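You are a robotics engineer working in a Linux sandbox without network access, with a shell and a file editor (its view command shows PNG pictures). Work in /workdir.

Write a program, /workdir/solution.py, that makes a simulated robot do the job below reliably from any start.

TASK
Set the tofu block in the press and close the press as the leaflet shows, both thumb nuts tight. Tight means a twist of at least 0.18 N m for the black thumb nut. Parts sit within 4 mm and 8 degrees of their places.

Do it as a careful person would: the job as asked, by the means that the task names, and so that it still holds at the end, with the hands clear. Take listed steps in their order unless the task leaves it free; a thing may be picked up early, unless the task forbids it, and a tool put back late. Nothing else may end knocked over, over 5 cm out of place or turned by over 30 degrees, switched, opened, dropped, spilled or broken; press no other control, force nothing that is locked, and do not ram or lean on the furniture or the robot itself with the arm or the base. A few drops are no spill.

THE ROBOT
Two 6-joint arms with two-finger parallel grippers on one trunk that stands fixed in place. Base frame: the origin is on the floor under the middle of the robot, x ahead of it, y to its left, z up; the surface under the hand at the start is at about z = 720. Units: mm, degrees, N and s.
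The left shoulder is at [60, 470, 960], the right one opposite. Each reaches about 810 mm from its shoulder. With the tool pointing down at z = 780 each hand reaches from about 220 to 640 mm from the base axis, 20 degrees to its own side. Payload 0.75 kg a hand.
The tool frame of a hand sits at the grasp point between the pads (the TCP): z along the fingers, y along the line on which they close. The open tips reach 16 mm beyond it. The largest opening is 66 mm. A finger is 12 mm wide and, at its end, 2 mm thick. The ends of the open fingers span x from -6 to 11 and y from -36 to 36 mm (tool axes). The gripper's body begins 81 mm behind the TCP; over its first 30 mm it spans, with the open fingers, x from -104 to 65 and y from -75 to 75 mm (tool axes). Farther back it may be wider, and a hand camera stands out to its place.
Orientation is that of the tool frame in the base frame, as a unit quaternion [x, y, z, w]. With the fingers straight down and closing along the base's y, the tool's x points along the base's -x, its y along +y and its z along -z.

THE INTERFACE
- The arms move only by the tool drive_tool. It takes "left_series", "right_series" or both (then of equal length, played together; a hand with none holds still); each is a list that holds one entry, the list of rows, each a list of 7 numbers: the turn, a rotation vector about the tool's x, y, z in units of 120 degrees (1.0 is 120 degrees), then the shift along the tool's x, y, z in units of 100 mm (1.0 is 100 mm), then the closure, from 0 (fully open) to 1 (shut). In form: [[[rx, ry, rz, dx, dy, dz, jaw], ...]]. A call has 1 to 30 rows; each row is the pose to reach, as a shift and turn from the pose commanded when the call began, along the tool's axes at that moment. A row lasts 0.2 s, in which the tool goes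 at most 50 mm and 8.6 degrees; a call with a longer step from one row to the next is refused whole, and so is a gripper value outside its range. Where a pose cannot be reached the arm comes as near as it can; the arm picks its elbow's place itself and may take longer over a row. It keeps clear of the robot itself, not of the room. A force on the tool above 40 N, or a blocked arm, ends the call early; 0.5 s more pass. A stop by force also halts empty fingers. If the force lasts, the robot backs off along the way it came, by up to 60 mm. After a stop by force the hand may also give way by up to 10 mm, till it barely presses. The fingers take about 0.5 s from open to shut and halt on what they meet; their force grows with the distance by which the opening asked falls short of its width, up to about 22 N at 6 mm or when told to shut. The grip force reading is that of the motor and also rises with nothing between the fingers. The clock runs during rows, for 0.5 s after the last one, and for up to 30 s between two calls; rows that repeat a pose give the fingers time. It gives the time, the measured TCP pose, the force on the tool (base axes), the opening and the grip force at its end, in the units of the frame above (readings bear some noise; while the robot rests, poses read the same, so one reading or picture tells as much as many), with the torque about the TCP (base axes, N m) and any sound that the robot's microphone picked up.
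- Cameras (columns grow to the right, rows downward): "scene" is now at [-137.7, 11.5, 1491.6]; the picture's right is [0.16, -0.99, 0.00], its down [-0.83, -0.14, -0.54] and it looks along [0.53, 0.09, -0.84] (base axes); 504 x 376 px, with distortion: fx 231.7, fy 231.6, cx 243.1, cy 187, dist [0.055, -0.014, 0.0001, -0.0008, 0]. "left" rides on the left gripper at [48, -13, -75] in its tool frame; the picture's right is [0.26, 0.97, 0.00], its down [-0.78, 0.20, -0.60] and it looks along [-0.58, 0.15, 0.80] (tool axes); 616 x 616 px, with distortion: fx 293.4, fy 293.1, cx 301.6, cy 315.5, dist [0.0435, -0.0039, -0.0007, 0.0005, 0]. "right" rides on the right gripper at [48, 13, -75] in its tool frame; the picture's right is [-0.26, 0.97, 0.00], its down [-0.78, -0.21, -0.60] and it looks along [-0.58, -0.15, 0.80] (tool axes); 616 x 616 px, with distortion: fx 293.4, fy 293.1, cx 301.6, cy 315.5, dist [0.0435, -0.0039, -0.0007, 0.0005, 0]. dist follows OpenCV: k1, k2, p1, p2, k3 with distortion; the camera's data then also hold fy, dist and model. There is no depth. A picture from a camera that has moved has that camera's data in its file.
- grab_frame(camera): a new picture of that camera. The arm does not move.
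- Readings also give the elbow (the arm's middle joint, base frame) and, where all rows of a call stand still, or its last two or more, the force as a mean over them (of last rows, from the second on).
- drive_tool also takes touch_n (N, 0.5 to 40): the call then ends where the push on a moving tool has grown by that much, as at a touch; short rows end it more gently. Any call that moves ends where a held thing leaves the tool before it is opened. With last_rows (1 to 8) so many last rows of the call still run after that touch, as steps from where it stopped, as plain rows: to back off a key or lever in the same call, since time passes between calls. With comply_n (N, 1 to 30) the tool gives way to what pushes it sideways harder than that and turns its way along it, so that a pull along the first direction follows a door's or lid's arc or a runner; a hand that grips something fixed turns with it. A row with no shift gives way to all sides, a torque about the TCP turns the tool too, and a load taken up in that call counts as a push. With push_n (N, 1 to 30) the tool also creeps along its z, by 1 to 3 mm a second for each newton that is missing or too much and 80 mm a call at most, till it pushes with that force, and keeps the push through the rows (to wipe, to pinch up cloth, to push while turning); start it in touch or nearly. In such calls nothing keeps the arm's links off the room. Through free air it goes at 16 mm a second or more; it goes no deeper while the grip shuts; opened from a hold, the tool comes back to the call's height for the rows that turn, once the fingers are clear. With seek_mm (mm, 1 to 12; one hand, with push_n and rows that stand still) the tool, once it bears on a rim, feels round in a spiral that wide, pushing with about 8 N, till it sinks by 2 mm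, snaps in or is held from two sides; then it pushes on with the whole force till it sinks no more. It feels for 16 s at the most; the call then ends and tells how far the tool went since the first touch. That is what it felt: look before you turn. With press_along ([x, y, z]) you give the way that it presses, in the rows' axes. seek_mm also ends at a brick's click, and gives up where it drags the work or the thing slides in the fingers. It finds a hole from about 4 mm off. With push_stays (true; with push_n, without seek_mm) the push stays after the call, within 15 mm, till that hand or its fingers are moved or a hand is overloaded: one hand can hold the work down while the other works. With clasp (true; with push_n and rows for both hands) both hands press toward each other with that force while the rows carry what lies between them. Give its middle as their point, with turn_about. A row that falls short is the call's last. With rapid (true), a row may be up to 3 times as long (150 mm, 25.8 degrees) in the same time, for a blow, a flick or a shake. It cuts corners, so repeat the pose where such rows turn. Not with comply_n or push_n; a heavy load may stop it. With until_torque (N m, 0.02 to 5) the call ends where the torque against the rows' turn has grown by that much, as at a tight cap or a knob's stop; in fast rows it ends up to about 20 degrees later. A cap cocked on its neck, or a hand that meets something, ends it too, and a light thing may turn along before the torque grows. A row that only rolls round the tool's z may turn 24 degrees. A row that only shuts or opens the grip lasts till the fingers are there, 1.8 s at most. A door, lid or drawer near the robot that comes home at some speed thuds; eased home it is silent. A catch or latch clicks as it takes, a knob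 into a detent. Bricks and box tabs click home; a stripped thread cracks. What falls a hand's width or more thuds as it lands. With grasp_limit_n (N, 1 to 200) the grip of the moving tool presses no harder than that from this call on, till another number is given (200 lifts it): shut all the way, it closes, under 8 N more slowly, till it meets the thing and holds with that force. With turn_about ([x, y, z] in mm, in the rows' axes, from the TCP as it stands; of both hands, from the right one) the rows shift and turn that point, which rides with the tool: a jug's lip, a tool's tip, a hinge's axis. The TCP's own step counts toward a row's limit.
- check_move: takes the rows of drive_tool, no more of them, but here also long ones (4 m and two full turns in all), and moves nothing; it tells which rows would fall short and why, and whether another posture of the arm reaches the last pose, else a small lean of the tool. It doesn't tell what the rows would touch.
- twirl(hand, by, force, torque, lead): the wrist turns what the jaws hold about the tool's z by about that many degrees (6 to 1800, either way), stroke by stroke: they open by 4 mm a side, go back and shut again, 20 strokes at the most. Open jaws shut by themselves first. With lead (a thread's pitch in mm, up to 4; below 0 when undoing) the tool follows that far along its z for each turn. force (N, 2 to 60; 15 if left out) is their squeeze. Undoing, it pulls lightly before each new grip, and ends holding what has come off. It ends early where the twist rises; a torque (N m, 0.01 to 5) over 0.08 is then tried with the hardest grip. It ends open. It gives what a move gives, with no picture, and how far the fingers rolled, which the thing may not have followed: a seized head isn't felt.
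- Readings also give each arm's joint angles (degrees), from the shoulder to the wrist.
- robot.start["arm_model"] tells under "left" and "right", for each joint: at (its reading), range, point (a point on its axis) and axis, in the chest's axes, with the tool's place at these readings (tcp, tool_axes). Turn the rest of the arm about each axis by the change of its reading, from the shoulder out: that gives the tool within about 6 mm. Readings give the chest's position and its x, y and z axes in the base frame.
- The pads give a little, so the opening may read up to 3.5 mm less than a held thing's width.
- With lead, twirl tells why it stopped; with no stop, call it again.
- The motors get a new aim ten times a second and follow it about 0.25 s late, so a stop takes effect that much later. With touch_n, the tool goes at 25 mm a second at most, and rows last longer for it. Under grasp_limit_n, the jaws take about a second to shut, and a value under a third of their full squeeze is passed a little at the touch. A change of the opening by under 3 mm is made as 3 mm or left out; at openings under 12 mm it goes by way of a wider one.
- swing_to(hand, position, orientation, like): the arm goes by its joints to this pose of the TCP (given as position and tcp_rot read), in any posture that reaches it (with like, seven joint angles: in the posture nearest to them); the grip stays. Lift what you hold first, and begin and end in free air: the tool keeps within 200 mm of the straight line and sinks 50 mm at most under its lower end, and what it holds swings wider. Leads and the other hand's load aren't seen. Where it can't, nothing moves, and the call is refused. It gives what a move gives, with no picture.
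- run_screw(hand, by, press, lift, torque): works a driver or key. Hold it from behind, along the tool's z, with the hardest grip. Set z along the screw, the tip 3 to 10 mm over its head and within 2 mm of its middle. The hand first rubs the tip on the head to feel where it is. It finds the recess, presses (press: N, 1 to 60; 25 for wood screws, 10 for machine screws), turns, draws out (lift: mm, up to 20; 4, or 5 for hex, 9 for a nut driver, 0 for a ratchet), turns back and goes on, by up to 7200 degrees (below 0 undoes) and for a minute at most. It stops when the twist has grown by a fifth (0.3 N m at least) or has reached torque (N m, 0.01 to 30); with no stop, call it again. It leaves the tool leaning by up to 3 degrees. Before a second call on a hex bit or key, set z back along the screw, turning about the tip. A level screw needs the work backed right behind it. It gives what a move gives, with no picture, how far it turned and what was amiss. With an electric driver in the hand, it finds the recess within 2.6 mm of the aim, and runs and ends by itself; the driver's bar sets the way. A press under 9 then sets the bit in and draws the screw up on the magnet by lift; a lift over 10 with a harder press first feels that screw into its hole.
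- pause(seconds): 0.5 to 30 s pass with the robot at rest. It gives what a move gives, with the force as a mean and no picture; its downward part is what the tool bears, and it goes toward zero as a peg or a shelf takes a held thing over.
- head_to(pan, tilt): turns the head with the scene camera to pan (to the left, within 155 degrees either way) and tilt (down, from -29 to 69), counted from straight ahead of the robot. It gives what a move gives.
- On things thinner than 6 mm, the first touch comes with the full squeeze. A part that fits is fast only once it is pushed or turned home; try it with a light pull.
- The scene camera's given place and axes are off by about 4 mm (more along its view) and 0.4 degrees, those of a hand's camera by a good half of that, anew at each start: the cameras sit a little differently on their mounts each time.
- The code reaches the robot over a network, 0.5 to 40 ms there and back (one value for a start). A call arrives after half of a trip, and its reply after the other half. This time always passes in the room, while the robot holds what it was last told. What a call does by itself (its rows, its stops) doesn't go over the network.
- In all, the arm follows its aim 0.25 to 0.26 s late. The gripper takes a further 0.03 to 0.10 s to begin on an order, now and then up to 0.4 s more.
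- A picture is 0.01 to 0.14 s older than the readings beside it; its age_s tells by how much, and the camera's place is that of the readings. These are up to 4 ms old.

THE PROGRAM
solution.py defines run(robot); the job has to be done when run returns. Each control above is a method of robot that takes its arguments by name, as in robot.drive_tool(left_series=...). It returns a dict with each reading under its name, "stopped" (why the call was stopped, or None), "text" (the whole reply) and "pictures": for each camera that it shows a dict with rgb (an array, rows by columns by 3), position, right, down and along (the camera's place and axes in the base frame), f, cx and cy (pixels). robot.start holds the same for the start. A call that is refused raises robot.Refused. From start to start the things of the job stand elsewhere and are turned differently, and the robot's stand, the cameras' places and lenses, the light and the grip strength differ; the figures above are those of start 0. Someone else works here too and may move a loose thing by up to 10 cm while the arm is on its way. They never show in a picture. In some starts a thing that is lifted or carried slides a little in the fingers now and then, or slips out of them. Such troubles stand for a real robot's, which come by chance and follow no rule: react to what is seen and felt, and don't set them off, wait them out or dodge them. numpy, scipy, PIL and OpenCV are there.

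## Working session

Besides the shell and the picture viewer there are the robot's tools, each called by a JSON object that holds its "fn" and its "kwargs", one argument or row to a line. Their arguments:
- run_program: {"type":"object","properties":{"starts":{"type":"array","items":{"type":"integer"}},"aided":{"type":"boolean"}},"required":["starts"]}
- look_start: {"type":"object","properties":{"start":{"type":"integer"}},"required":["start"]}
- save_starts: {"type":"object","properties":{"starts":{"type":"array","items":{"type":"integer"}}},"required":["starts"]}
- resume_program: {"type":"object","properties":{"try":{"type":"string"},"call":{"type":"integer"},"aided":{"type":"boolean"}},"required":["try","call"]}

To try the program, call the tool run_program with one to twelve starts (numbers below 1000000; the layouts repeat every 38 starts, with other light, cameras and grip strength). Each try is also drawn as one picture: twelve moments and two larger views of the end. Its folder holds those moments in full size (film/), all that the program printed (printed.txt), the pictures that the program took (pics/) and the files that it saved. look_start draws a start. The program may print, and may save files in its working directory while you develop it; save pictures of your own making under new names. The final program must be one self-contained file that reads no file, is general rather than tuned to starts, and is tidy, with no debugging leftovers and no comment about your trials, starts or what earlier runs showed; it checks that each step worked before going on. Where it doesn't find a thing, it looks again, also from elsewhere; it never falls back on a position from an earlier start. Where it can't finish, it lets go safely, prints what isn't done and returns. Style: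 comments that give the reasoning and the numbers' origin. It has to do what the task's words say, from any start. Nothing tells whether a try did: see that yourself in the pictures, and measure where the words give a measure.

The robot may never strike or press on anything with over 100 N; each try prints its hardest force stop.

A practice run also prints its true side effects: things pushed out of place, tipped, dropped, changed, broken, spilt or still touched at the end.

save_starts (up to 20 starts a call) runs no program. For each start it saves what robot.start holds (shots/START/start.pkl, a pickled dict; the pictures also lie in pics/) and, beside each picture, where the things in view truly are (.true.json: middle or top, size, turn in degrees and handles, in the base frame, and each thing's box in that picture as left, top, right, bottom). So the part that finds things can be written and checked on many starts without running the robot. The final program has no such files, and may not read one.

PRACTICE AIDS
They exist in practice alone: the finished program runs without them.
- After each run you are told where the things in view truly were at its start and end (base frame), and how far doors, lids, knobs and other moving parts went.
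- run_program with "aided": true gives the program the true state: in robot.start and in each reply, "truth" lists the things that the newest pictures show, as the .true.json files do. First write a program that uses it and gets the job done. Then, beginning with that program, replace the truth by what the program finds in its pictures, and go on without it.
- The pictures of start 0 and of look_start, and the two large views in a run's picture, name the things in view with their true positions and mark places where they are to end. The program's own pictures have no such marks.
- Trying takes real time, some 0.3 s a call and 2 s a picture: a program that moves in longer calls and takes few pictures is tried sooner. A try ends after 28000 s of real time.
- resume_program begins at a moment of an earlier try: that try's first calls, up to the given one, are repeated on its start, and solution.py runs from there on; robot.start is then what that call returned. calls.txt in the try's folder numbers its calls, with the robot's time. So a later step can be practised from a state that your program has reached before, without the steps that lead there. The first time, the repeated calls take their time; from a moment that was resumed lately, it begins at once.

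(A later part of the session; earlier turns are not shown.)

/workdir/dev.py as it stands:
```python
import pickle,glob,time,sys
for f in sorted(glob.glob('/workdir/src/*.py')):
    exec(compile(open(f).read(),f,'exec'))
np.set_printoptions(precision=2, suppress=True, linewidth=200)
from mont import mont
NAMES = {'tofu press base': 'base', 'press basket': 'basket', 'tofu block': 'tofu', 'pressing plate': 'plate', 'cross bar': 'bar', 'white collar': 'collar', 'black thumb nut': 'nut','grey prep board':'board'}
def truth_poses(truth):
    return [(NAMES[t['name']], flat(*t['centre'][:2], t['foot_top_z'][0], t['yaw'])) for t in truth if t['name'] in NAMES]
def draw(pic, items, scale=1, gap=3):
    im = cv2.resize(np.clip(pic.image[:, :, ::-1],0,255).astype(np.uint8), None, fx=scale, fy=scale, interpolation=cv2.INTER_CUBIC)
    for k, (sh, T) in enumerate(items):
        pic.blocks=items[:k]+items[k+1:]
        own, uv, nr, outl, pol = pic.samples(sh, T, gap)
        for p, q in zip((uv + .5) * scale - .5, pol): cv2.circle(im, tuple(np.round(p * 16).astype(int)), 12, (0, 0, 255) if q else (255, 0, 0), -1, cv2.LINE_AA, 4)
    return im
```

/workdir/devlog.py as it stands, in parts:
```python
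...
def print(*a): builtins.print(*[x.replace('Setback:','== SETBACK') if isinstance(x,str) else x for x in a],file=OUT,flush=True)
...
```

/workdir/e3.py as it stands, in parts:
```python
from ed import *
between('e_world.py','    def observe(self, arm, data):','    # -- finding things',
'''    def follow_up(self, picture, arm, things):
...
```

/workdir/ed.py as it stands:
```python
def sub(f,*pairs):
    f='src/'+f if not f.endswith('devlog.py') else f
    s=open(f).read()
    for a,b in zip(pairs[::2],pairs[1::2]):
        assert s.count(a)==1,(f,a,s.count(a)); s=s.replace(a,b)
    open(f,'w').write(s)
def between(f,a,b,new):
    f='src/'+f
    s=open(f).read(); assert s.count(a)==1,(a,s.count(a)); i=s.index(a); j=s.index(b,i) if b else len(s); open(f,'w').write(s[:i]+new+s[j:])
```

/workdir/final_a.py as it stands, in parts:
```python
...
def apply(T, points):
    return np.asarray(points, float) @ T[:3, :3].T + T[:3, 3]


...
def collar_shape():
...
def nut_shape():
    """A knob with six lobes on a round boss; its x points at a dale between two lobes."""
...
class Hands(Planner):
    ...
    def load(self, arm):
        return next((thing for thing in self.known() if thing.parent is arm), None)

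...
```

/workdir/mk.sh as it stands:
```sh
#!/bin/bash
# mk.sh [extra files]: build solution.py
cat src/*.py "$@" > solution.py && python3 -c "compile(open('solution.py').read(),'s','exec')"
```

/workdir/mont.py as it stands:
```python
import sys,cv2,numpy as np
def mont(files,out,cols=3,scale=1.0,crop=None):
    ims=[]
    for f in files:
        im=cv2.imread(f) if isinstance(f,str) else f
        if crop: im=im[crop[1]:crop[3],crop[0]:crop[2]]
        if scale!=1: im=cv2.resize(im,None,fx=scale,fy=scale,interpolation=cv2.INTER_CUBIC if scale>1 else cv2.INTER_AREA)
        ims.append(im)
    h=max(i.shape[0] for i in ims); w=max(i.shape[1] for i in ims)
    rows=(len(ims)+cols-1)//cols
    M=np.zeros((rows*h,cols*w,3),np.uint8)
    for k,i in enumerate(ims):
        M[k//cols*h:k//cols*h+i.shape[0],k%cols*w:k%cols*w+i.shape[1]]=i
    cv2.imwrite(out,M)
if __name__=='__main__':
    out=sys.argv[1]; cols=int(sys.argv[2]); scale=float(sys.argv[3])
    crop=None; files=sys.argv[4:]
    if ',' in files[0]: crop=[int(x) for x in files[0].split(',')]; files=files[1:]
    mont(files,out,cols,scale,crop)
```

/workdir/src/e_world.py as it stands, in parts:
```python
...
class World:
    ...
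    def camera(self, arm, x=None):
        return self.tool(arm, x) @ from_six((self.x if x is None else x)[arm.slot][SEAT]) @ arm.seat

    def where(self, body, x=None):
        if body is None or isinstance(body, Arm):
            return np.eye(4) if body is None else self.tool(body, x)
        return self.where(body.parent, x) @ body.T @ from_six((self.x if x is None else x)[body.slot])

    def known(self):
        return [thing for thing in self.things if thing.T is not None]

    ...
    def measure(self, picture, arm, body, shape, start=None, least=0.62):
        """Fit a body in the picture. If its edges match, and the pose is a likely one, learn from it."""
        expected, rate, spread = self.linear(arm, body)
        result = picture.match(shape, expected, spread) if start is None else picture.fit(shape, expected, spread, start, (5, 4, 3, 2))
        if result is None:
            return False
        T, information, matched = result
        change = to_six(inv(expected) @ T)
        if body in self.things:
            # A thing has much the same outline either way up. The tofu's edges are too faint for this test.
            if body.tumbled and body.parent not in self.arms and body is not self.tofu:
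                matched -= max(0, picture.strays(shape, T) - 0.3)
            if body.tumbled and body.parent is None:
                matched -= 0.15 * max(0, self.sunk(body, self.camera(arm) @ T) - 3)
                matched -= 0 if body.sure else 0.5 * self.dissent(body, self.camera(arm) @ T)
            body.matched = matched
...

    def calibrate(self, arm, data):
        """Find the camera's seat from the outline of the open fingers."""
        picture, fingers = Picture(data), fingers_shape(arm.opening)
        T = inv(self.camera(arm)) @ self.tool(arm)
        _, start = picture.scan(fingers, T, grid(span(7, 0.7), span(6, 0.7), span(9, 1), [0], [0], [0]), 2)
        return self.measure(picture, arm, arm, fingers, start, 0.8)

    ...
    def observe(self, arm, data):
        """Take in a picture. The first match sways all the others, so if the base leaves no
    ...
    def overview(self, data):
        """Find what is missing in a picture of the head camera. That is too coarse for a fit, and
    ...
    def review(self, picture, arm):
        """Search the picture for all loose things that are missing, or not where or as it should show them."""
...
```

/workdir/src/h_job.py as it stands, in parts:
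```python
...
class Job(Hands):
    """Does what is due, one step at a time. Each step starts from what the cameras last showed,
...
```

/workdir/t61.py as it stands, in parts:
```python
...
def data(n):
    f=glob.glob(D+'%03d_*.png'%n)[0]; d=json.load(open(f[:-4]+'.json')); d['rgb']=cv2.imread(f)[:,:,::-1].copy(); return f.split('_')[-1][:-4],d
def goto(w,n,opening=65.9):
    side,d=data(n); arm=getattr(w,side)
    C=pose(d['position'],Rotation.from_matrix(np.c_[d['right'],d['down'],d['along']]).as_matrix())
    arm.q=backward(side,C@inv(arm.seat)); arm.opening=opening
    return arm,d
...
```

View /workdir/v/a.png

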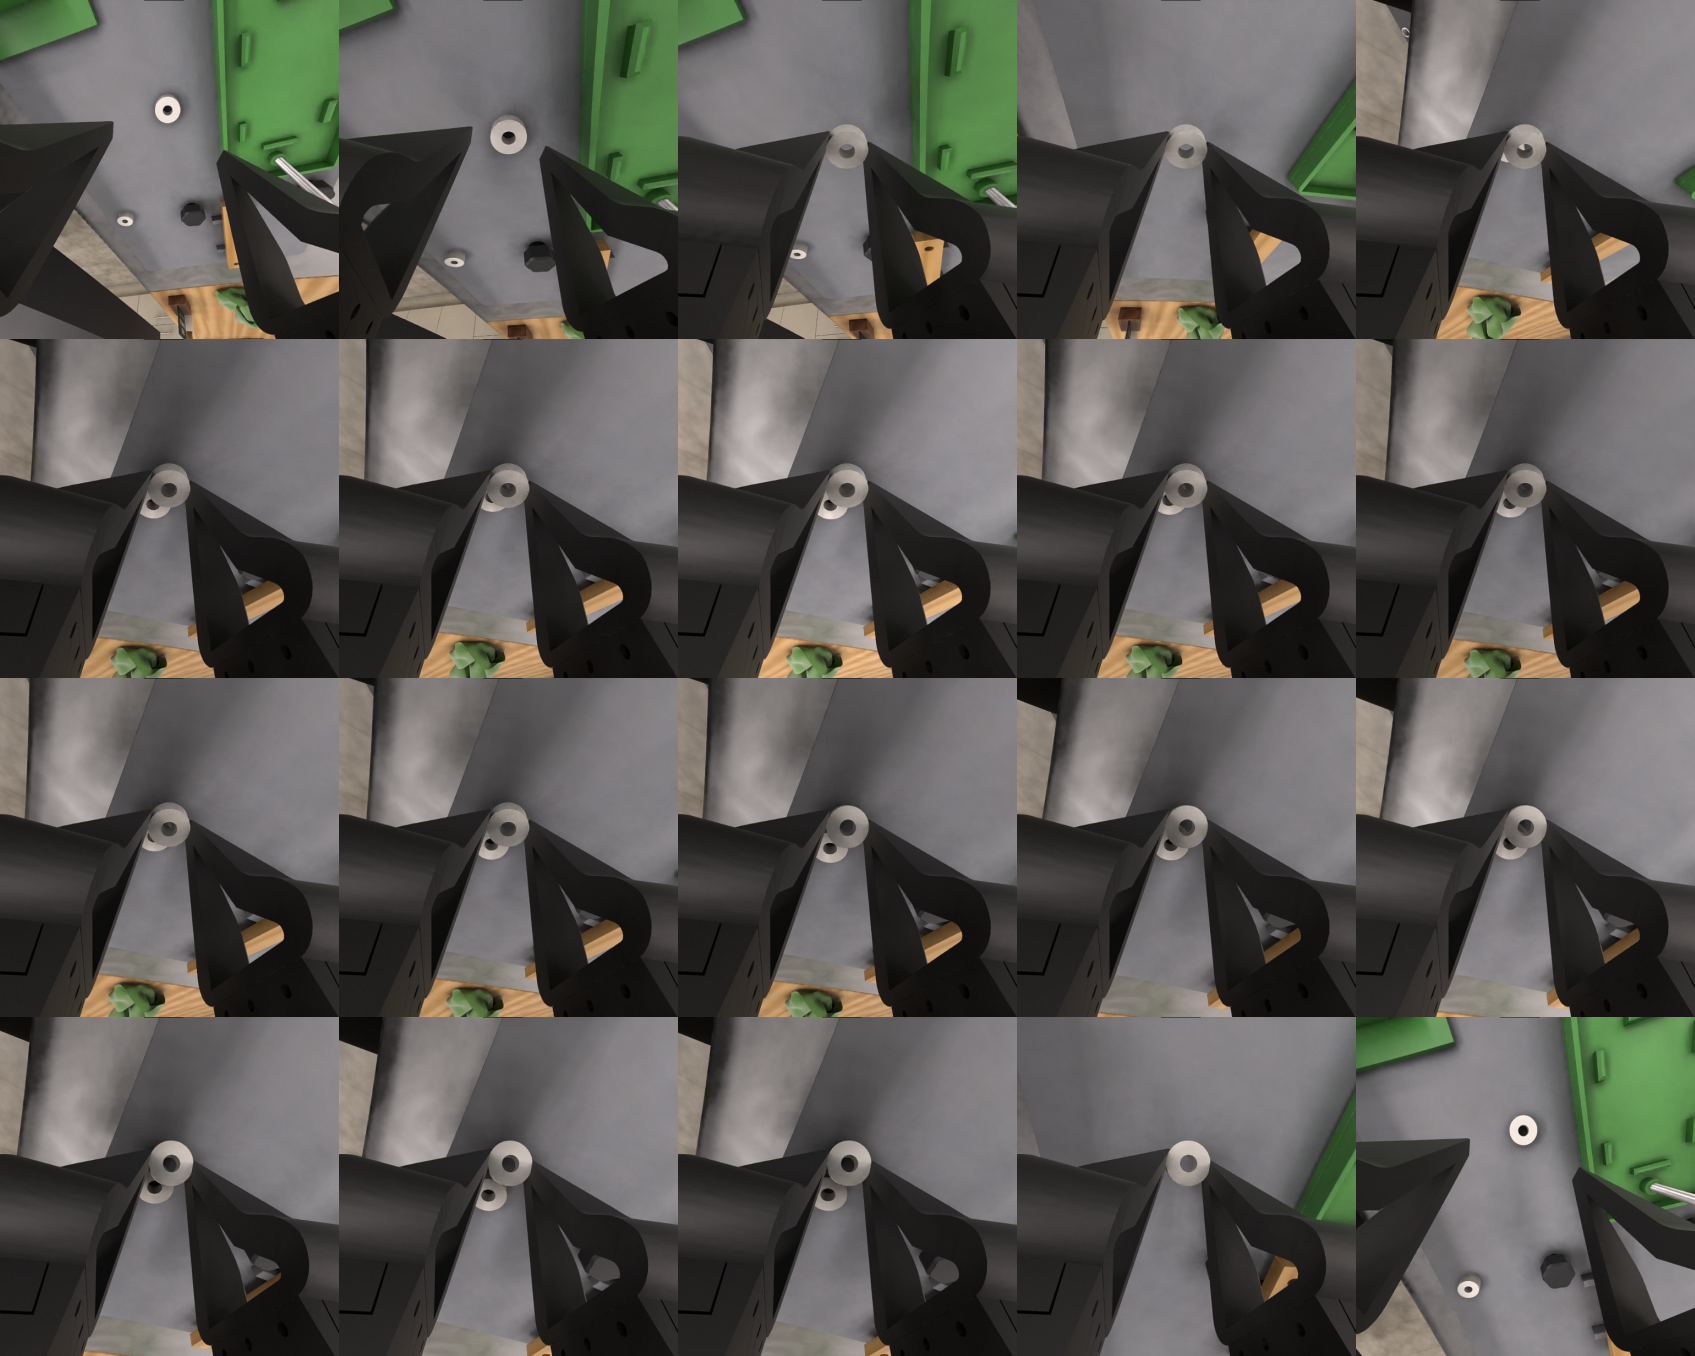

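```bash
cd /workdir; export OMP_NUM_THREADS=1 OPENBLAS_NUM_THREADS=1; cat > t73.py <<'E'
__name__='x'; exec(open('t61.py').read())
D='runs/044_start118/pics/'
class F: start=pickle.load(open('shots/118/start.pkl','rb'))
def line(w,n):
    print(n,' '.join('%s%.2f%s'%(t.kind[:4],t.matched,'' if t.seen else '!') for t in w.known() if t.matched),'|',[None if t.T is None else (w.where(t)[:3,3].round().tolist(),int(t.sure)) for t in w.collars+w.nuts],flush=True)
w=Job(F); w.overview(data(4)[1]); line(w,4)
for ns in ((7,8,11,14,16,19),(23,24,27,30,32,35)):
    print(w.calibrate(*goto(w,ns[0])))
    for n in ns[1:]:
        arm,d=goto(w,n); w.review(w.observe(arm,d),arm); line(w,n)
for n,o in ((41,65.9),(45,40)):
    arm,d=goto(w,n,o); w.review(w.observe(arm,d),arm); line(w,n)
for t in json.load(open(glob.glob('shots/118/pics/*scene*.true.json')[0])):
    if isinstance(t,dict) and t['name'] in NAMES: print(t['name'],t.get('centre'))
E
python t73.py; cat src/f_plan.py
```

```text
4  | [([275.0, -68.0, 729.0], 0), ([381.0, 80.0, 729.0], 0), ([535.0, -70.0, 729.0], 0), ([379.0, -76.0, 729.0], 0)]
True
8 base0.88 boar0.71! bar0.98 plat0.99 tofu0.99 bask0.90 nut0.86 nut0.94 coll0.93 | [([267.0, -74.0, 729.0], 0), ([373.0, 72.0, 729.0], 1), ([528.0, -77.0, 729.0], 1), ([371.0, -81.0, 729.0], 1)]
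11 base0.86 boar0.83 bar0.98 plat0.98 bask0.85 nut0.93 nut0.91 coll0.78 | [([268.0, -75.0, 729.0], 0), ([374.0, 72.0, 729.0], 1), ([529.0, -77.0, 729.0], 1), ([373.0, -82.0, 729.0], 1)]
14 base0.89 boar0.99 bar0.99 plat0.98 tofu0.95 bask0.97 nut0.97 nut0.90 coll1.00 | [([268.0, -76.0, 729.0], 0), ([374.0, 70.0, 729.0], 1), ([529.0, -79.0, 729.0], 1), ([372.0, -84.0, 729.0], 1)]
16 base0.97 boar1.00 bask0.91 | [([269.0, -76.0, 729.0], 0), ([375.0, 70.0, 729.0], 1), ([530.0, -79.0, 729.0], 1), ([373.0, -84.0, 729.0], 1)]
19 base0.99 boar1.00 plat0.77 tofu1.00 bask0.99 coll0.98 | [([269.0, -76.0, 729.0], 0), ([375.0, 71.0, 729.0], 1), ([530.0, -79.0, 729.0], 1), ([373.0, -84.0, 729.0], 1)]
True
24 base0.70 boar0.89 bar0.95 plat0.83 tofu0.90 bask0.63 nut0.88 nut0.92 | [([270.0, -75.0, 729.0], 0), ([376.0, 71.0, 729.0], 1), ([531.0, -78.0, 729.0], 1), ([374.0, -83.0, 729.0], 1)]
27 base0.75 boar0.89 bar0.97 plat0.97 tofu0.91 bask0.77 nut0.86 nut0.84 coll0.72! coll0.80 | [([271.0, -74.0, 729.0], 0), ([377.0, 73.0, 729.0], 1), ([533.0, -77.0, 729.0], 1), ([376.0, -81.0, 729.0], 1)]
30 base0.75 boar0.97 bar0.91 plat1.00 nut0.90 nut0.76 coll1.00 coll0.72 | [([378.0, 74.0, 729.0], 1), ([378.0, 74.0, 729.0], 1), ([533.0, -76.0, 729.0], 1), ([377.0, -80.0, 729.0], 1)]
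32 base0.96 boar0.88 bar0.99 nut0.87 | [([378.0, 74.0, 729.0], 1), ([378.0, 74.0, 729.0], 1), ([534.0, -76.0, 728.0], 1), ([377.0, -80.0, 729.0], 1)]
35 base0.99 boar0.80 bar0.98 nut0.82 | [([378.0, 74.0, 729.0], 1), ([378.0, 74.0, 729.0], 1), ([534.0, -75.0, 728.0], 1), ([377.0, -80.0, 729.0], 1)]
41 base0.94 bar0.98 plat0.78 nut0.84 nut0.95 coll1.00 coll1.00 | [([379.0, 74.0, 729.0], 1), ([379.0, 74.0, 729.0], 1), ([534.0, -75.0, 728.0], 1), ([377.0, -80.0, 729.0], 1)]
45 base0.99 plat0.96 nut0.90 coll1.00 coll1.00 | [([379.0, 74.0, 729.0], 1), ([379.0, 74.0, 729.0], 1), ([534.0, -75.0, 728.0], 1), ([377.0, -80.0, 729.0], 1)]


# ---------------------------------------------------------------- how to hold things, and where

REACH = 592                                                 # of the wrist; it leaves the elbow 25 degrees of bend

# The robot keeps its hands off its own body, which ends at this x below this z. Beside the fingers,
# the ends of their rail, the camera and the motor get there first. All as check_move tells it.
DECK_X, DECK_Z = 180, 842
OUTERMOST = np.r_[grid([-18, 6], [-76, 76], [-88, -130]), grid([64], [-13, 13], [-78]), grid([-111], [-12, 12], [-109, -150])]

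WIDTH = {'base': 6, 'basket': 3, 'tofu': 56, 'plate': 16, 'bar': 30, 'collar': 24, 'nut': 31}       # between the pads

# Where a thing that has tumbled can be pinched: a point, the axis along which the fingers close, the width there.
X, Y, Z = np.eye(3)
PINCHES = {'nut': [((0, 0, 13), turn('z', a) @ X, 35 if a % 60 else 31) for a in range(0, 180, 30)],
           'collar': [((0, 0, 5), turn('z', a) @ X, 24) for a in range(0, 180, 15)] + [(p, Z, 10) for p in level(circle(6, n=6), 5)],
           'bar': [((0, 0, 6), Y, 30), ((0, 0, 6), Z, 12)],
           'tofu': [((0, 0, 18), Y, 56), ((0, 0, 18), Z, 36)],
           'plate': [((0, 0, 17), Y, 16), ((0, 0, 3), Y, 58)] + [(p, Z, 6) for p in grid([-38, 0, 38], [-20, 20], [3])],
           'basket': [(p, X, 3) for p in grid([-51.5, 51.5], [-18, 0, 18], [36])] + [(p, Y, 3) for p in grid([-28, 28], [-31.5, 31.5], [36])]
           + [(p, Z, 46) for p in grid([-34, 34], [-26, 26], [23])]}

# Height of each part's underside in the closed press: floor 7, basket's bottom 4, tofu 36,
# plate with rib 28, bar 12, collar 10. Then the height at which it first meets what guides it.
SEATS = {'basket': (7, 15), 'tofu': (11, 53), 'plate': (47, 53), 'bar': (75, POST_TOP), 'collar': (87, POST_TOP), 'nut': (97, POST_TOP)}

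Route = namedtuple('Route', 'cost arm grip width opening end')


def opening_for(width):
    return min(width + 20, 66)


@cache
def grips(kind):
    """Tool poses in a thing's frame, each with its cost, the cheapest first. The fingers may lean
    about the line on which they close, since the pads stay flat, best so that the camera comes to
    look from above. Leaning across that line is a last resort."""
    leans, slants = (0, 6, -6, 12, -12, 18, -18, 24, -24, 30, -30), (0, 6, -6)
    if kind == 'base':                                      # by the middle of a long rim, leaning clear of the posts
        spots = [((x, 56 * k, 9), a, k * (1 if a else -1) * slant, abs(x) / 3 + slant)
                 for x in (0, 12, -12) for k in (1, -1) for a in (0, 180) for slant in (12, 18, 24, 30)]
        leans, slants = (0, 6, -6), (0,)
    elif kind == 'basket':                                  # by a long wall, with most of it before the camera
        spots = [((32 * k, 31.5 * j, 27), 90 - 90 * k, 0, 0) for k in (1, -1) for j in (1, -1)]
    elif kind == 'bar':
        spots = [((x, 0, z), a, 0, abs(x) / 2.5 + 2 * z + 4) for x in (0, 12, -12, 24, -24) for z in (-2, 4) for a in (0, 180)]
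    elif kind in ('tofu', 'plate'):                         # the tofu's fingers come to stand in the basket's slots
        spots = [((0, 0, 15 if kind == 'tofu' else 10), a, 0, 0) for a in (0, 180)]
    else:                                                   # a nut where it is narrowest to the touch
        spots = [((0, 0, 6 if kind == 'nut' else 3.5), a, 0, 0) for a in range(0, 360, 60 if kind == 'nut' else 15)]
        slants = (0,)
    tip = TIP * [0, 1, 1] if kind == 'nut' else TIP         # a nut has to lie on the wrist's axis
    found = [(cost + abs(lean) + 0.35 * lean + 5 * abs(more),
              pose(point, turn('z', azimuth) @ turn('x', slant + more) @ turn('y', -lean) @ DOWN) @ pose(-tip))
             for point, azimuth, slant, cost in spots for lean in leans for more in slants]
    return sorted(found, key=lambda pair: pair[0])


def pinches(kind, T):
    """Tool poses in the frame of a thing that lies at T, each with a cost and the width: from above,
    leaning as far as a hand can over a top."""
    for point, axis, width in PINCHES[kind]:
        for y in (axis, -axis) * bool(abs(T[2, :3] @ axis) < 0.75):
            x = unit(np.cross(T[2, :3], y))
            for lean, depth, aside in grid(span(48, 6), (7, 2), (0, 3, -3)):
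                G = pose(point, np.c_[x, y, np.cross(x, y)] @ turn('y', -lean)) @ pose(aside * X + depth * Z - TIP)
                yield 0.1 * lean + 7 - depth + 4 * abs(aside), G, width


def alike(thing, T):
    """The poses in which a thing looks as it does at T."""
    return [T @ flat(0, 0, 0, yaw) for yaw in range(0, 360, 15 if thing.period < 180 else 180)]


class Planner(World):
    """Chooses the arm, the grip and the places for each move."""

    failures = ()                                           # arm and tool pose at each end of the moves that went wrong

    def seat(self, thing, post=0):
        """Where a part belongs, with the base, and the basket within its play, where they are now."""
        T = self.where(self.base)
        if thing in (self.tofu, self.plate) and self.basket.parent is self.base:
            T = T @ flat(*np.clip(self.basket.T[:2, 3], -1.1, 1.1), 0, np.clip(wrap(yaw_of(self.basket.T), 180), -1.5, 1.5))
        return T @ pose((post * POST_X, 0, SEATS[thing.kind][0]))

    def obstacles(self, but):
        return [(thing.shape, self.where(thing) if thing.post is None else self.seat(thing, thing.post))
                for thing in self.known() if thing is not but and thing is not self.board]

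    def off_deck(self, arm, T, hand):
        """Room between the robot's body and a hand at T, or on its way in. The robot goes by its readings."""
        if T[0, 3] > 380:
            return np.inf
        q, outline = backward(arm.side, T), np.r_[OUTERMOST, hand.cloud[hand.cloud[:, 2] > -61]]
        x, _, z = apply(forward(arm.side, q - self.joint_error(arm, q)), np.r_[outline, outline - [0, 0, 80]]).T
        return np.min(x + 3 * np.maximum(z - DECK_Z, 0)) - DECK_X

    def strain(self, arm, T, opening, obstacles, brush=0):
        """Cost of having the open hand at T: for a stretched arm, a wrist near its stops, little
        room, and for having failed there before. The hand may brush things by that many mm."""
        long, q = stretch(arm.side, T), backward(arm.side, T)
        if not 230 < long < REACH + 4 or abs(q[5]) > 158 or not 18 < q[4] < 120 or abs(q[3]) > 75:
            return np.inf
        hand, board = hand_shape(opening), self.where(self.board)
        points = apply(inv(board) @ T, hand.cloud)
        under = np.where(np.all(np.abs(points[:, :2]) < [342, 167], axis=1), BOARD_TOP - TABLE, 0)
        if np.any(points[:, 2] < under + np.where(hand.cloud[:, 2] < -35, 5, 0.4)):
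            return np.inf
        room = min(gap(hand, T, *other) for other in obstacles + [(RESTS, board)]) + brush
        room = min(room, np.min(205 + 0.25 * points[:, 2] - points[:, 1]))      # the leaflet leans back behind the board
        room = min(room, self.off_deck(arm, T, hand))
        if room < 1:
            return np.inf
        failed = sum(side == arm.side and np.all(np.abs(to_six(inv(T) @ U)) < [25, 25, 25, 9, 9, 9]) for side, U in self.failures)
        return (3 * max(0, 10 - room) + 15 * max(0, 2.5 - room) + max(0, long - 575) / 3 + 5 * max(0, long - REACH)
                + max(0, abs(q[5]) - 100) / 10 + 5 * failed)

    def route(self, thing, start, goal, upright=False, obstacles=None):
        """The best arm, grip and goal pose to take a thing from start to goal, with the cost; or None."""
        obstacles, best = self.obstacles(thing) if obstacles is None else obstacles, None
        goals, width = [goal] if thing is self.base else alike(thing, goal), WIDTH[thing.kind]

        def strain(arm, T, G):                              # a hand that holds the base must clear what stands on it
            riding = [(part.shape, T @ part.T) for part in self.known() if part.parent is thing]
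            return self.strain(arm, T @ G, opening_for(width), obstacles + riding + [(thing.shape, T)] * (thing is self.base))

        for arm in self.arms:
            if max(np.linalg.norm(T[:2, 3] - SHOULDER[arm.side][:2]) for T in (start, goal)) > 780:
                continue
            for cost, G in grips(thing.kind):
                if best and cost >= best.cost or upright and cost > 0:
                    break
                ends = sorted((end for end in goals if stretch(arm.side, end @ G) < REACH + 4),
                              key=lambda end: abs(backward(arm.side, end @ G)[5]))
                cost += strain(arm, start, G) if ends else np.inf
                for end in ends[:12:1 + len(ends) // 8]:
                    if cost >= (best.cost if best else np.inf):
                        break
                    total = cost + strain(arm, end, G)
                    if total < (best.cost if best else np.inf):
                        best = Route(total, arm, G, width, opening_for(width), end)
        return best

    def spaces(self, margin, taken):
        """Places on the board that keep a margin from its edge, and the room between each and some shapes."""
        places = apply(self.where(self.board), level(grid(span(340 - margin, 12), span(165 - margin, 12)), 9))
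        beyond = [np.abs(apply(inv(T), places) - (s.low + s.high) / 2) - (s.high - s.low) / 2 for s, T in taken]
        return places, np.linalg.norm(np.maximum(beyond, 0)[..., :2], axis=2).min(0)

    def stopover(self, thing, goal, reserved=()):
        """A route to another, free place from which the goal (if any) can be reached in one go.
        The reserved shapes are kept clear, too."""
        board, start = self.where(self.board), self.where(thing)
        if not self.route(thing, start, start):
            return None
        narrow = thing.shape.high[1]
        radius = np.linalg.norm(thing.shape.high[:2]) if thing.period > 60 else narrow
        taken = self.obstacles(thing) + list(reserved) + [(RESTS, board)]
        places, room = self.spaces(min(radius, narrow + 20) + 6, taken)

        def beyond(points, arm):
            return np.maximum(np.linalg.norm(points[..., :2] - SHOULDER[arm.side][:2], axis=-1) - 565, 0)

        far = np.linalg.norm(places - start[:3, 3], axis=1)
        cost = np.min([beyond(places, arm) + beyond(start[:3, 3], arm) for arm in self.arms], axis=0)
        if goal is not None:
            cost += 2 * np.min([beyond(places, arm) + beyond(goal[:3, 3], arm) for arm in self.arms], axis=0)
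        cost += 2 * np.maximum(radius + 35 - room, 0) + 0.03 * far + np.where((room > narrow + 8) & (far > 30), 0, np.inf)
        if goal is not None and thing.period < 180 and self.bar.post is not None and thing.parent is None:
            places = np.r_[places, apply(self.seat(self.bar), [(x, 0, 12) for x in (0, 22, -22)])]
            cost = np.r_[cost, [30, 31, 31]]                # both arms reach the middle of the fitted bar
        best = None
        for tried in range(30):
            k = cost.argmin()
            if cost[k] == np.inf or best and tried > 4:
                break
            cost[np.linalg.norm(places - places[k], axis=1) < 20] = np.inf
            for yaw in (0,) if thing.period < 180 else range(0, 180, 30):
                T = flat(*places[k], yaw_of(start) + yaw)
                if thing.period > 60 and min(gap(thing.shape, T, *other) for other in taken) < 10:
                    continue
                there = self.route(thing, start, T)
                onward = there and (goal is None or self.route(thing, there.end, goal, thing.kind == 'nut', taken[:-1]))
                if onward:
                    there = there._replace(cost=there.cost + (0 if goal is None else onward.cost))
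                    best = there if not best or there.cost < best.cost else best
        return best

    def righting(self, thing):
        """A route that takes a tumbled thing to a roomy place and as near to upright as one grip can.
        The hand leans one way to take it and the other way to set it down: a quarter turn at best."""
        start, obstacles, best = self.where(thing), self.obstacles(thing), None
        taken = obstacles + [(RESTS, self.where(self.board))]
        places, room = self.spaces(50, taken)
        options = []
        for cost, G, width in pinches(thing.kind, start):
            level_pose = turn('x', 180 * (len(LIES[thing.kind]) == 1 and G[2, 2] > 0))      # some have no wrong side up
            way = level_pose @ G[:3, 2]
            options.append((cost, np.degrees(np.arccos(-way[2])), unit(np.cross(Z, way)), level_pose, G, width))
        for arm in self.arms:
            comfort = (2 * np.maximum(110 - room, 0) + np.maximum(np.linalg.norm(places - SHOULDER[arm.side], axis=1) - 520, 0)
                       + np.maximum(340 - places[:, 0], 0) + 0.05 * np.linalg.norm(places - start[:3, 3], axis=1))
            place = places[comfort.argmin()]
            for cost, angle, axis, level_pose, G, width in sorted(options, key=lambda option: option[0] + 2 * max(option[1] - 46, 0)):
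                cost += 0.1 * comfort.min()
                if best and cost + 2 * max(angle - 46, 0) >= best.cost:
                    break
                # In a tight spot the fingers open less, and the arm is soft enough to let them brush past.
                least, opening = min((self.strain(arm, start @ G, opening, obstacles + [(thing.shape, start)], brush) + 10 * brush, opening)
                                     for opening, brush in ((opening_for(width), 0), (min(width + 9, 66), 3)))
                cost += least
                for left, yaw in grid(np.unique(np.maximum(angle - np.array([46, 38, 25]), 0)), range(0, 360, 30)):
                    if cost + 2 * left >= (best.cost if best else np.inf):
                        break
                    end = flat(*place, yaw) @ thing.lying(from_six(np.r_[0, 0, 0, axis * left])[:3, :3] @ level_pose)
                    total = cost + 2 * left + self.strain(arm, end @ G, opening_for(width), obstacles)
                    if total < (best.cost if best else np.inf) and min(gap(thing.shape, end, *other) for other in taken) > 10:
                        best = Route(total, arm, G, width, opening, end)
        return best

    def workable(self, T, reach):
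        """With the base at T, can upright hands set the tofu and turn both nuts, and can the bar get there?"""
        def within(arm, point):
            return stretch(arm.side, downward(apply(T, point), 0)) < reach

        def far(arm, U):
            return np.linalg.norm(U[:2, 3] - SHOULDER[arm.side][:2])

        return (all(any(within(arm, (x, 0, POST_TOP + 25)) for arm in self.arms) for x in (POST_X, -POST_X))
                and (self.tofu.post is not None or any(within(arm, (0, 0, 45)) and far(arm, self.where(self.tofu)) < 690 for arm in self.arms))
                and (self.bar.post is not None or any(max(far(arm, T), far(arm, self.where(self.bar))) < reach + 90 for arm in self.arms)))

    def work_place(self):
        """The nearest workable place for the base, as a route, with the loose things that are in the way of it
        and the shapes that the base and the hand take on that way."""
        board, start = self.where(self.board), self.where(self.base)
        fixed = [(RESTS, board)] + [(self.bar.shape, self.where(self.bar))] * (self.bar.parent is None)
        loose = [thing for thing in self.loose() if thing is not self.bar]
        yaw = yaw_of(start) + wrap(yaw_of(board) - yaw_of(start), 180)
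        goals = [flat(*place, yaw) for place in apply(board, level(grid(span(235, 8), span(104, 8)), 9))]
        goals = sorted((T for T in goals if self.workable(T, REACH - 9)), key=lambda T: np.linalg.norm(T[:3, 3] - start[:3, 3]))
        best = None
        for goal in goals[:60]:
            way = [flat(*(start[:3, 3] + f * (goal[:3, 3] - start[:3, 3])), yaw_of(start) + f * (yaw - yaw_of(start))) for f in (0.33, 0.67, 1)]
            if min(gap(self.base.shape, T, *other) for T in way for other in fixed) < 10:
                continue
            route = self.route(self.base, start, goal, obstacles=fixed[1:])
            if route:
                swept = [(self.base.shape, T) for T in way] + [(hand_shape(route.opening), T @ route.grip) for T in [start] + way]
                blocking = [thing for thing in loose if min(gap(thing.shape, self.where(thing), *s) for s in swept) < 9]
                cost = route.cost / 2 + np.linalg.norm(goal[:3, 3] - start[:3, 3]) + 60 * (len(blocking) + (self.tofu in blocking))
                if not best or cost < best[0]:
                    best = (cost, route, blocking, swept)
        return best and best[1:]
```

```bash
cd /workdir; export OMP_NUM_THREADS=1 OPENBLAS_NUM_THREADS=1; cat > e5.py <<'E'
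from ed import *
sub('e_world.py',
'''        if result is None:
            return False
        T, information, matched = result
''','''        if result is None or (body in self.things and self.twin_at(body, self.camera(arm) @ result[0])):
            return False
        T, information, matched = result
''',
'''    def calibrate(self, arm, data):''','''    def twin_at(self, thing, T):
        """Is the other nut or collar known to be at T? A fit may slide onto that one."""
        middle = (thing.shape.low + thing.shape.high) / 2
        return any(np.linalg.norm(apply(self.where(other), middle) - apply(T, middle)) < thing.shape.high[2] - 1
                   for other in self.known() if other.sure and other.kind == thing.kind and other is not thing)

    def calibrate(self, arm, data):''')
E
python e5.py; python t73.py; python -c "
from dev import *
print(nut_shape().low,nut_shape().high,collar_shape().low,collar_shape().high)"; P=runs/044_start118/pics; python mont.py v/a.png 4 0.7 $(for n in 109 113 122 125 135 139 145 148; do echo $P/${n}_right.png; done)
```

```text
4  | [([275.0, -68.0, 729.0], 0), ([381.0, 80.0, 729.0], 0), ([535.0, -70.0, 729.0], 0), ([379.0, -76.0, 729.0], 0)]
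True
8 base0.88 boar0.71! bar0.98 plat0.99 tofu0.99 bask0.90 nut0.86 nut0.94 coll0.93 | [([267.0, -74.0, 729.0], 0), ([373.0, 72.0, 729.0], 1), ([528.0, -77.0, 729.0], 1), ([371.0, -81.0, 729.0], 1)]
11 base0.86 boar0.83 bar0.98 plat0.98 bask0.85 nut0.93 nut0.91 coll0.78 | [([268.0, -75.0, 729.0], 0), ([374.0, 72.0, 729.0], 1), ([529.0, -77.0, 729.0], 1), ([373.0, -82.0, 729.0], 1)]
14 base0.89 boar0.99 bar0.99 plat0.98 tofu0.95 bask0.97 nut0.97 nut0.90 coll1.00 | [([268.0, -76.0, 729.0], 0), ([374.0, 70.0, 729.0], 1), ([529.0, -79.0, 729.0], 1), ([372.0, -84.0, 729.0], 1)]
16 base0.97 boar1.00 bask0.91 | [([269.0, -76.0, 729.0], 0), ([375.0, 70.0, 729.0], 1), ([530.0, -79.0, 729.0], 1), ([373.0, -84.0, 729.0], 1)]
19 base0.99 boar1.00 plat0.77 tofu1.00 bask0.99 coll0.98 | [([269.0, -76.0, 729.0], 0), ([375.0, 71.0, 729.0], 1), ([530.0, -79.0, 729.0], 1), ([373.0, -84.0, 729.0], 1)]
True
24 base0.70 boar0.89 bar0.95 plat0.83 tofu0.90 bask0.63 nut0.88 nut0.92 | [([270.0, -75.0, 729.0], 0), ([376.0, 71.0, 729.0], 1), ([531.0, -78.0, 729.0], 1), ([374.0, -83.0, 729.0], 1)]
27 base0.75 boar0.89 bar0.97 plat0.97 tofu0.91 bask0.77 nut0.86 nut0.84 coll0.72! coll0.80 | [([271.0, -74.0, 729.0], 0), ([377.0, 73.0, 729.0], 1), ([533.0, -77.0, 729.0], 1), ([376.0, -81.0, 729.0], 1)]
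30 base0.75 boar0.97 bar0.91 plat1.00 nut0.90 nut0.76 coll0.72 | [([271.0, -73.0, 729.0], 0), ([378.0, 74.0, 729.0], 1), ([533.0, -76.0, 729.0], 1), ([376.0, -80.0, 729.0], 1)]
32 base0.96 boar0.88 bar0.99 nut0.87 | [([272.0, -73.0, 729.0], 0), ([378.0, 74.0, 729.0], 1), ([533.0, -76.0, 728.0], 1), ([376.0, -80.0, 729.0], 1)]
35 base0.99 boar0.78 bar0.98 nut0.81 | [([272.0, -73.0, 729.0], 0), ([378.0, 74.0, 729.0], 1), ([533.0, -76.0, 728.0], 1), ([376.0, -80.0, 729.0], 1)]
41 base0.94 boar0.26! bar0.99 plat0.76 nut0.84 nut0.95 coll0.89 coll0.95 | [([271.0, -72.0, 729.0], 1), ([378.0, 74.0, 729.0], 1), ([534.0, -76.0, 728.0], 1), ([377.0, -80.0, 729.0], 1)]
45 base0.99 plat0.96 nut0.90 coll0.89 coll1.00 | [([271.0, -72.0, 729.0], 1), ([378.0, 74.0, 729.0], 1), ([534.0, -76.0, 728.0], 1), ([377.0, -80.0, 729.0], 1)]
[-16.16 -17.9    0.6 ] [16.16 17.9  23.2 ] [-12.08 -12.08   0.6 ] [12.08 12.08 10.  ]
```

View /workdir/v/a.png

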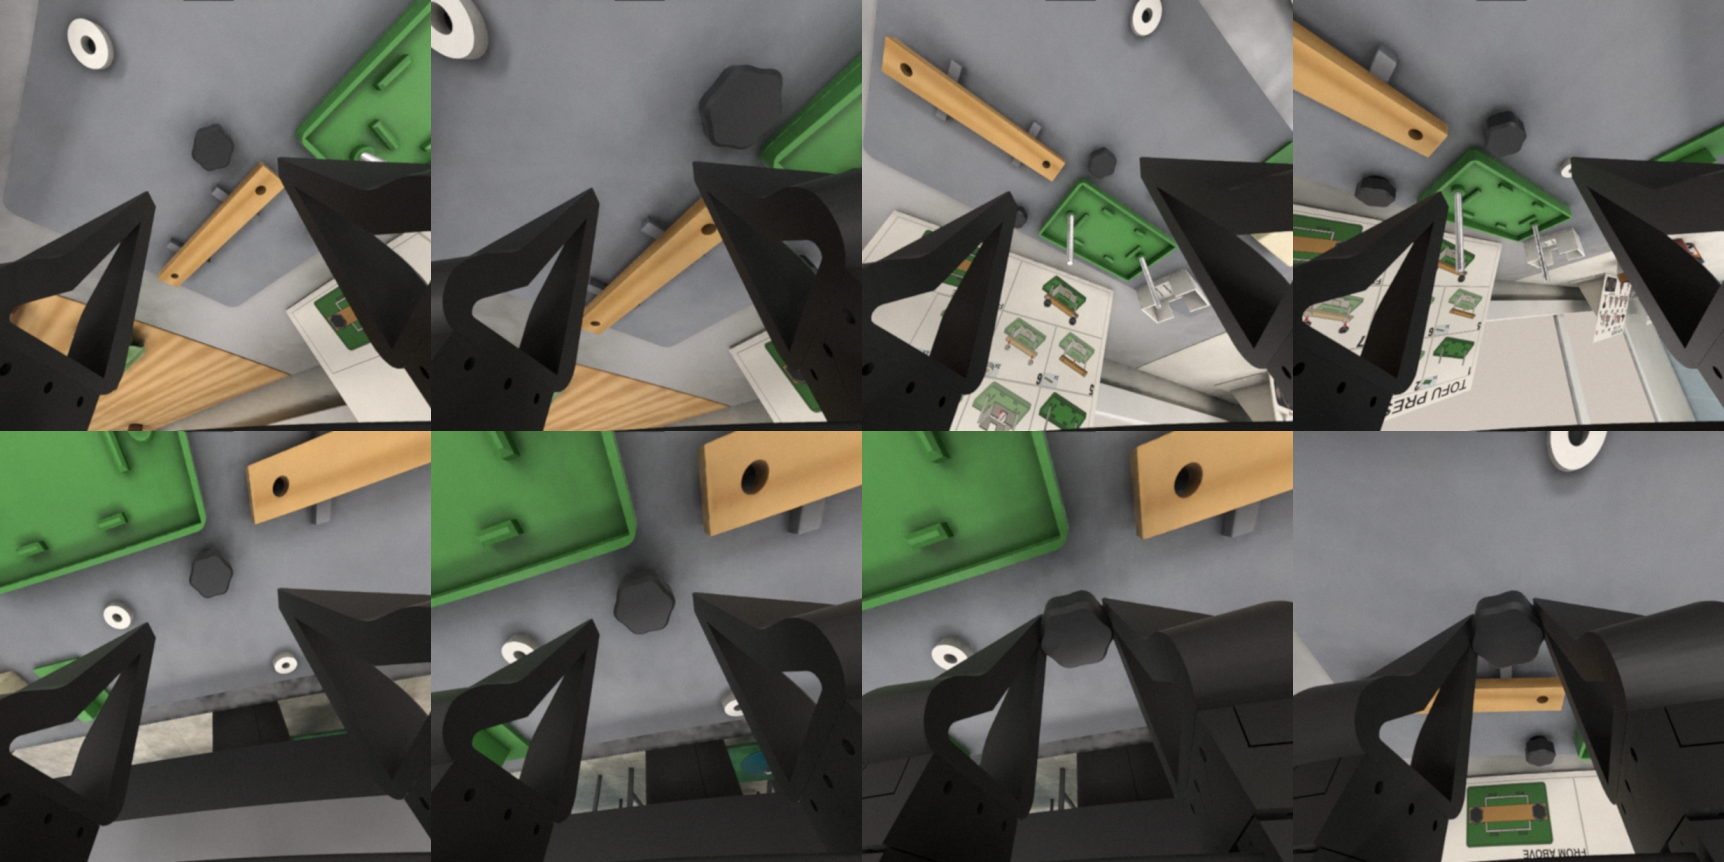

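```bash
cd /workdir; ./mk.sh; python -m pyflakes solution.py 2>&1 | head; python -c "import solution; print('ok')"; diff final_a.py solution.py; cp solution.py final_b.py
```

```text
python3.13: No module named pyflakes
ok
738c738,740
<         them, so each fit is also tried from where a fine scan along the thing's length leads."""
---
>         them, so each fit is also tried from where a fine scan along the thing's length leads. A rim's
>         inner edge passes for its outer one at a wrong distance, so the best fit is tried again from
>         4 mm to either side along the way in which it is least sure."""
749c751,757
<         return max(fits, key=lambda fit: fit[2], default=None)
---
>         best = max(fits, key=lambda fit: fit[2], default=None)
>         if best and 0.6 < best[2] < 0.975:
>             way = np.linalg.eigh(np.linalg.inv(best[1] + np.linalg.inv(spread))[:3, :3])[1][:, -1]
>             for start in [best[0] @ pose(shift * way) for shift in (-4, 4)]:
>                 other = self.fit(shape, expected, spread, start, (4, 3, 2))
>                 best = other if other and other[2] > best[2] + 0.02 else best
>         return best
790a799
>         self.counted = np.inf                               # a nut's height on its post, going by the turns it was given
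886c895
<         if result is None:
---
>         if result is None or (body in self.things and self.twin_at(body, self.camera(arm) @ result[0])):
914a924,929
>     def twin_at(self, thing, T):
>         """Is the other nut or collar known to be at T? A fit may slide onto that one."""
>         middle = (thing.shape.low + thing.shape.high) / 2
>         return any(np.linalg.norm(apply(self.where(other), middle) - apply(T, middle)) < thing.shape.high[2] - 1
>                    for other in self.known() if other.sure and other.kind == thing.kind and other is not thing)
> 
1771a1787,1792
> def height_of(nut):
>     """How high a nut is on its post. One that is run too deep tips the bar and jams the other, while
>     one that is left too high does no harm; so the count of its turns caps what the pictures show."""
>     return min(nut.T[2, 3], nut.counted + 0.6)
> 
> 
1870c1891
<                     part.post, part.tumbled = post, False
---
>                     part.post, part.tumbled, part.counted = post, False, np.inf
1895c1916
<                 nut.post, nut.tumbled, nut.twists = int(np.sign(spot[0, 3])), False, []
---
>                 nut.post, nut.tumbled, nut.twists, nut.counted = int(np.sign(spot[0, 3])), False, [], on_axis[2, 3]
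1908a1930
>             nut.counted -= PITCH * degrees / 360
1951c1973
<             free, bears = (nut.T[2, 3] - height) / PITCH * 360, max(nut.twists[-3:], default=0) > BEARS
---
>             free, bears = (height_of(nut) - height) / PITCH * 360, max(nut.twists[-3:], default=0) > BEARS
2002,2003c2024,2025
<         low, high = sorted(self.nuts, key=lambda nut: nut.T[2, 3])
<         if low.T[2, 3] > LEVEL + 0.5 and not tight(low) and not tight(high):
---
>         low, high = sorted(self.nuts, key=height_of)
>         if height_of(low) > LEVEL + 0.5 and not tight(low) and not tight(high):
2007c2029
<                 return self.screw(nut, np.inf if tight(other) else 2 * LEVEL + 0.9 - other.T[2, 3], home=True)
---
>                 return self.screw(nut, np.inf if tight(other) else 2 * LEVEL + 0.9 - height_of(other), home=True)
```

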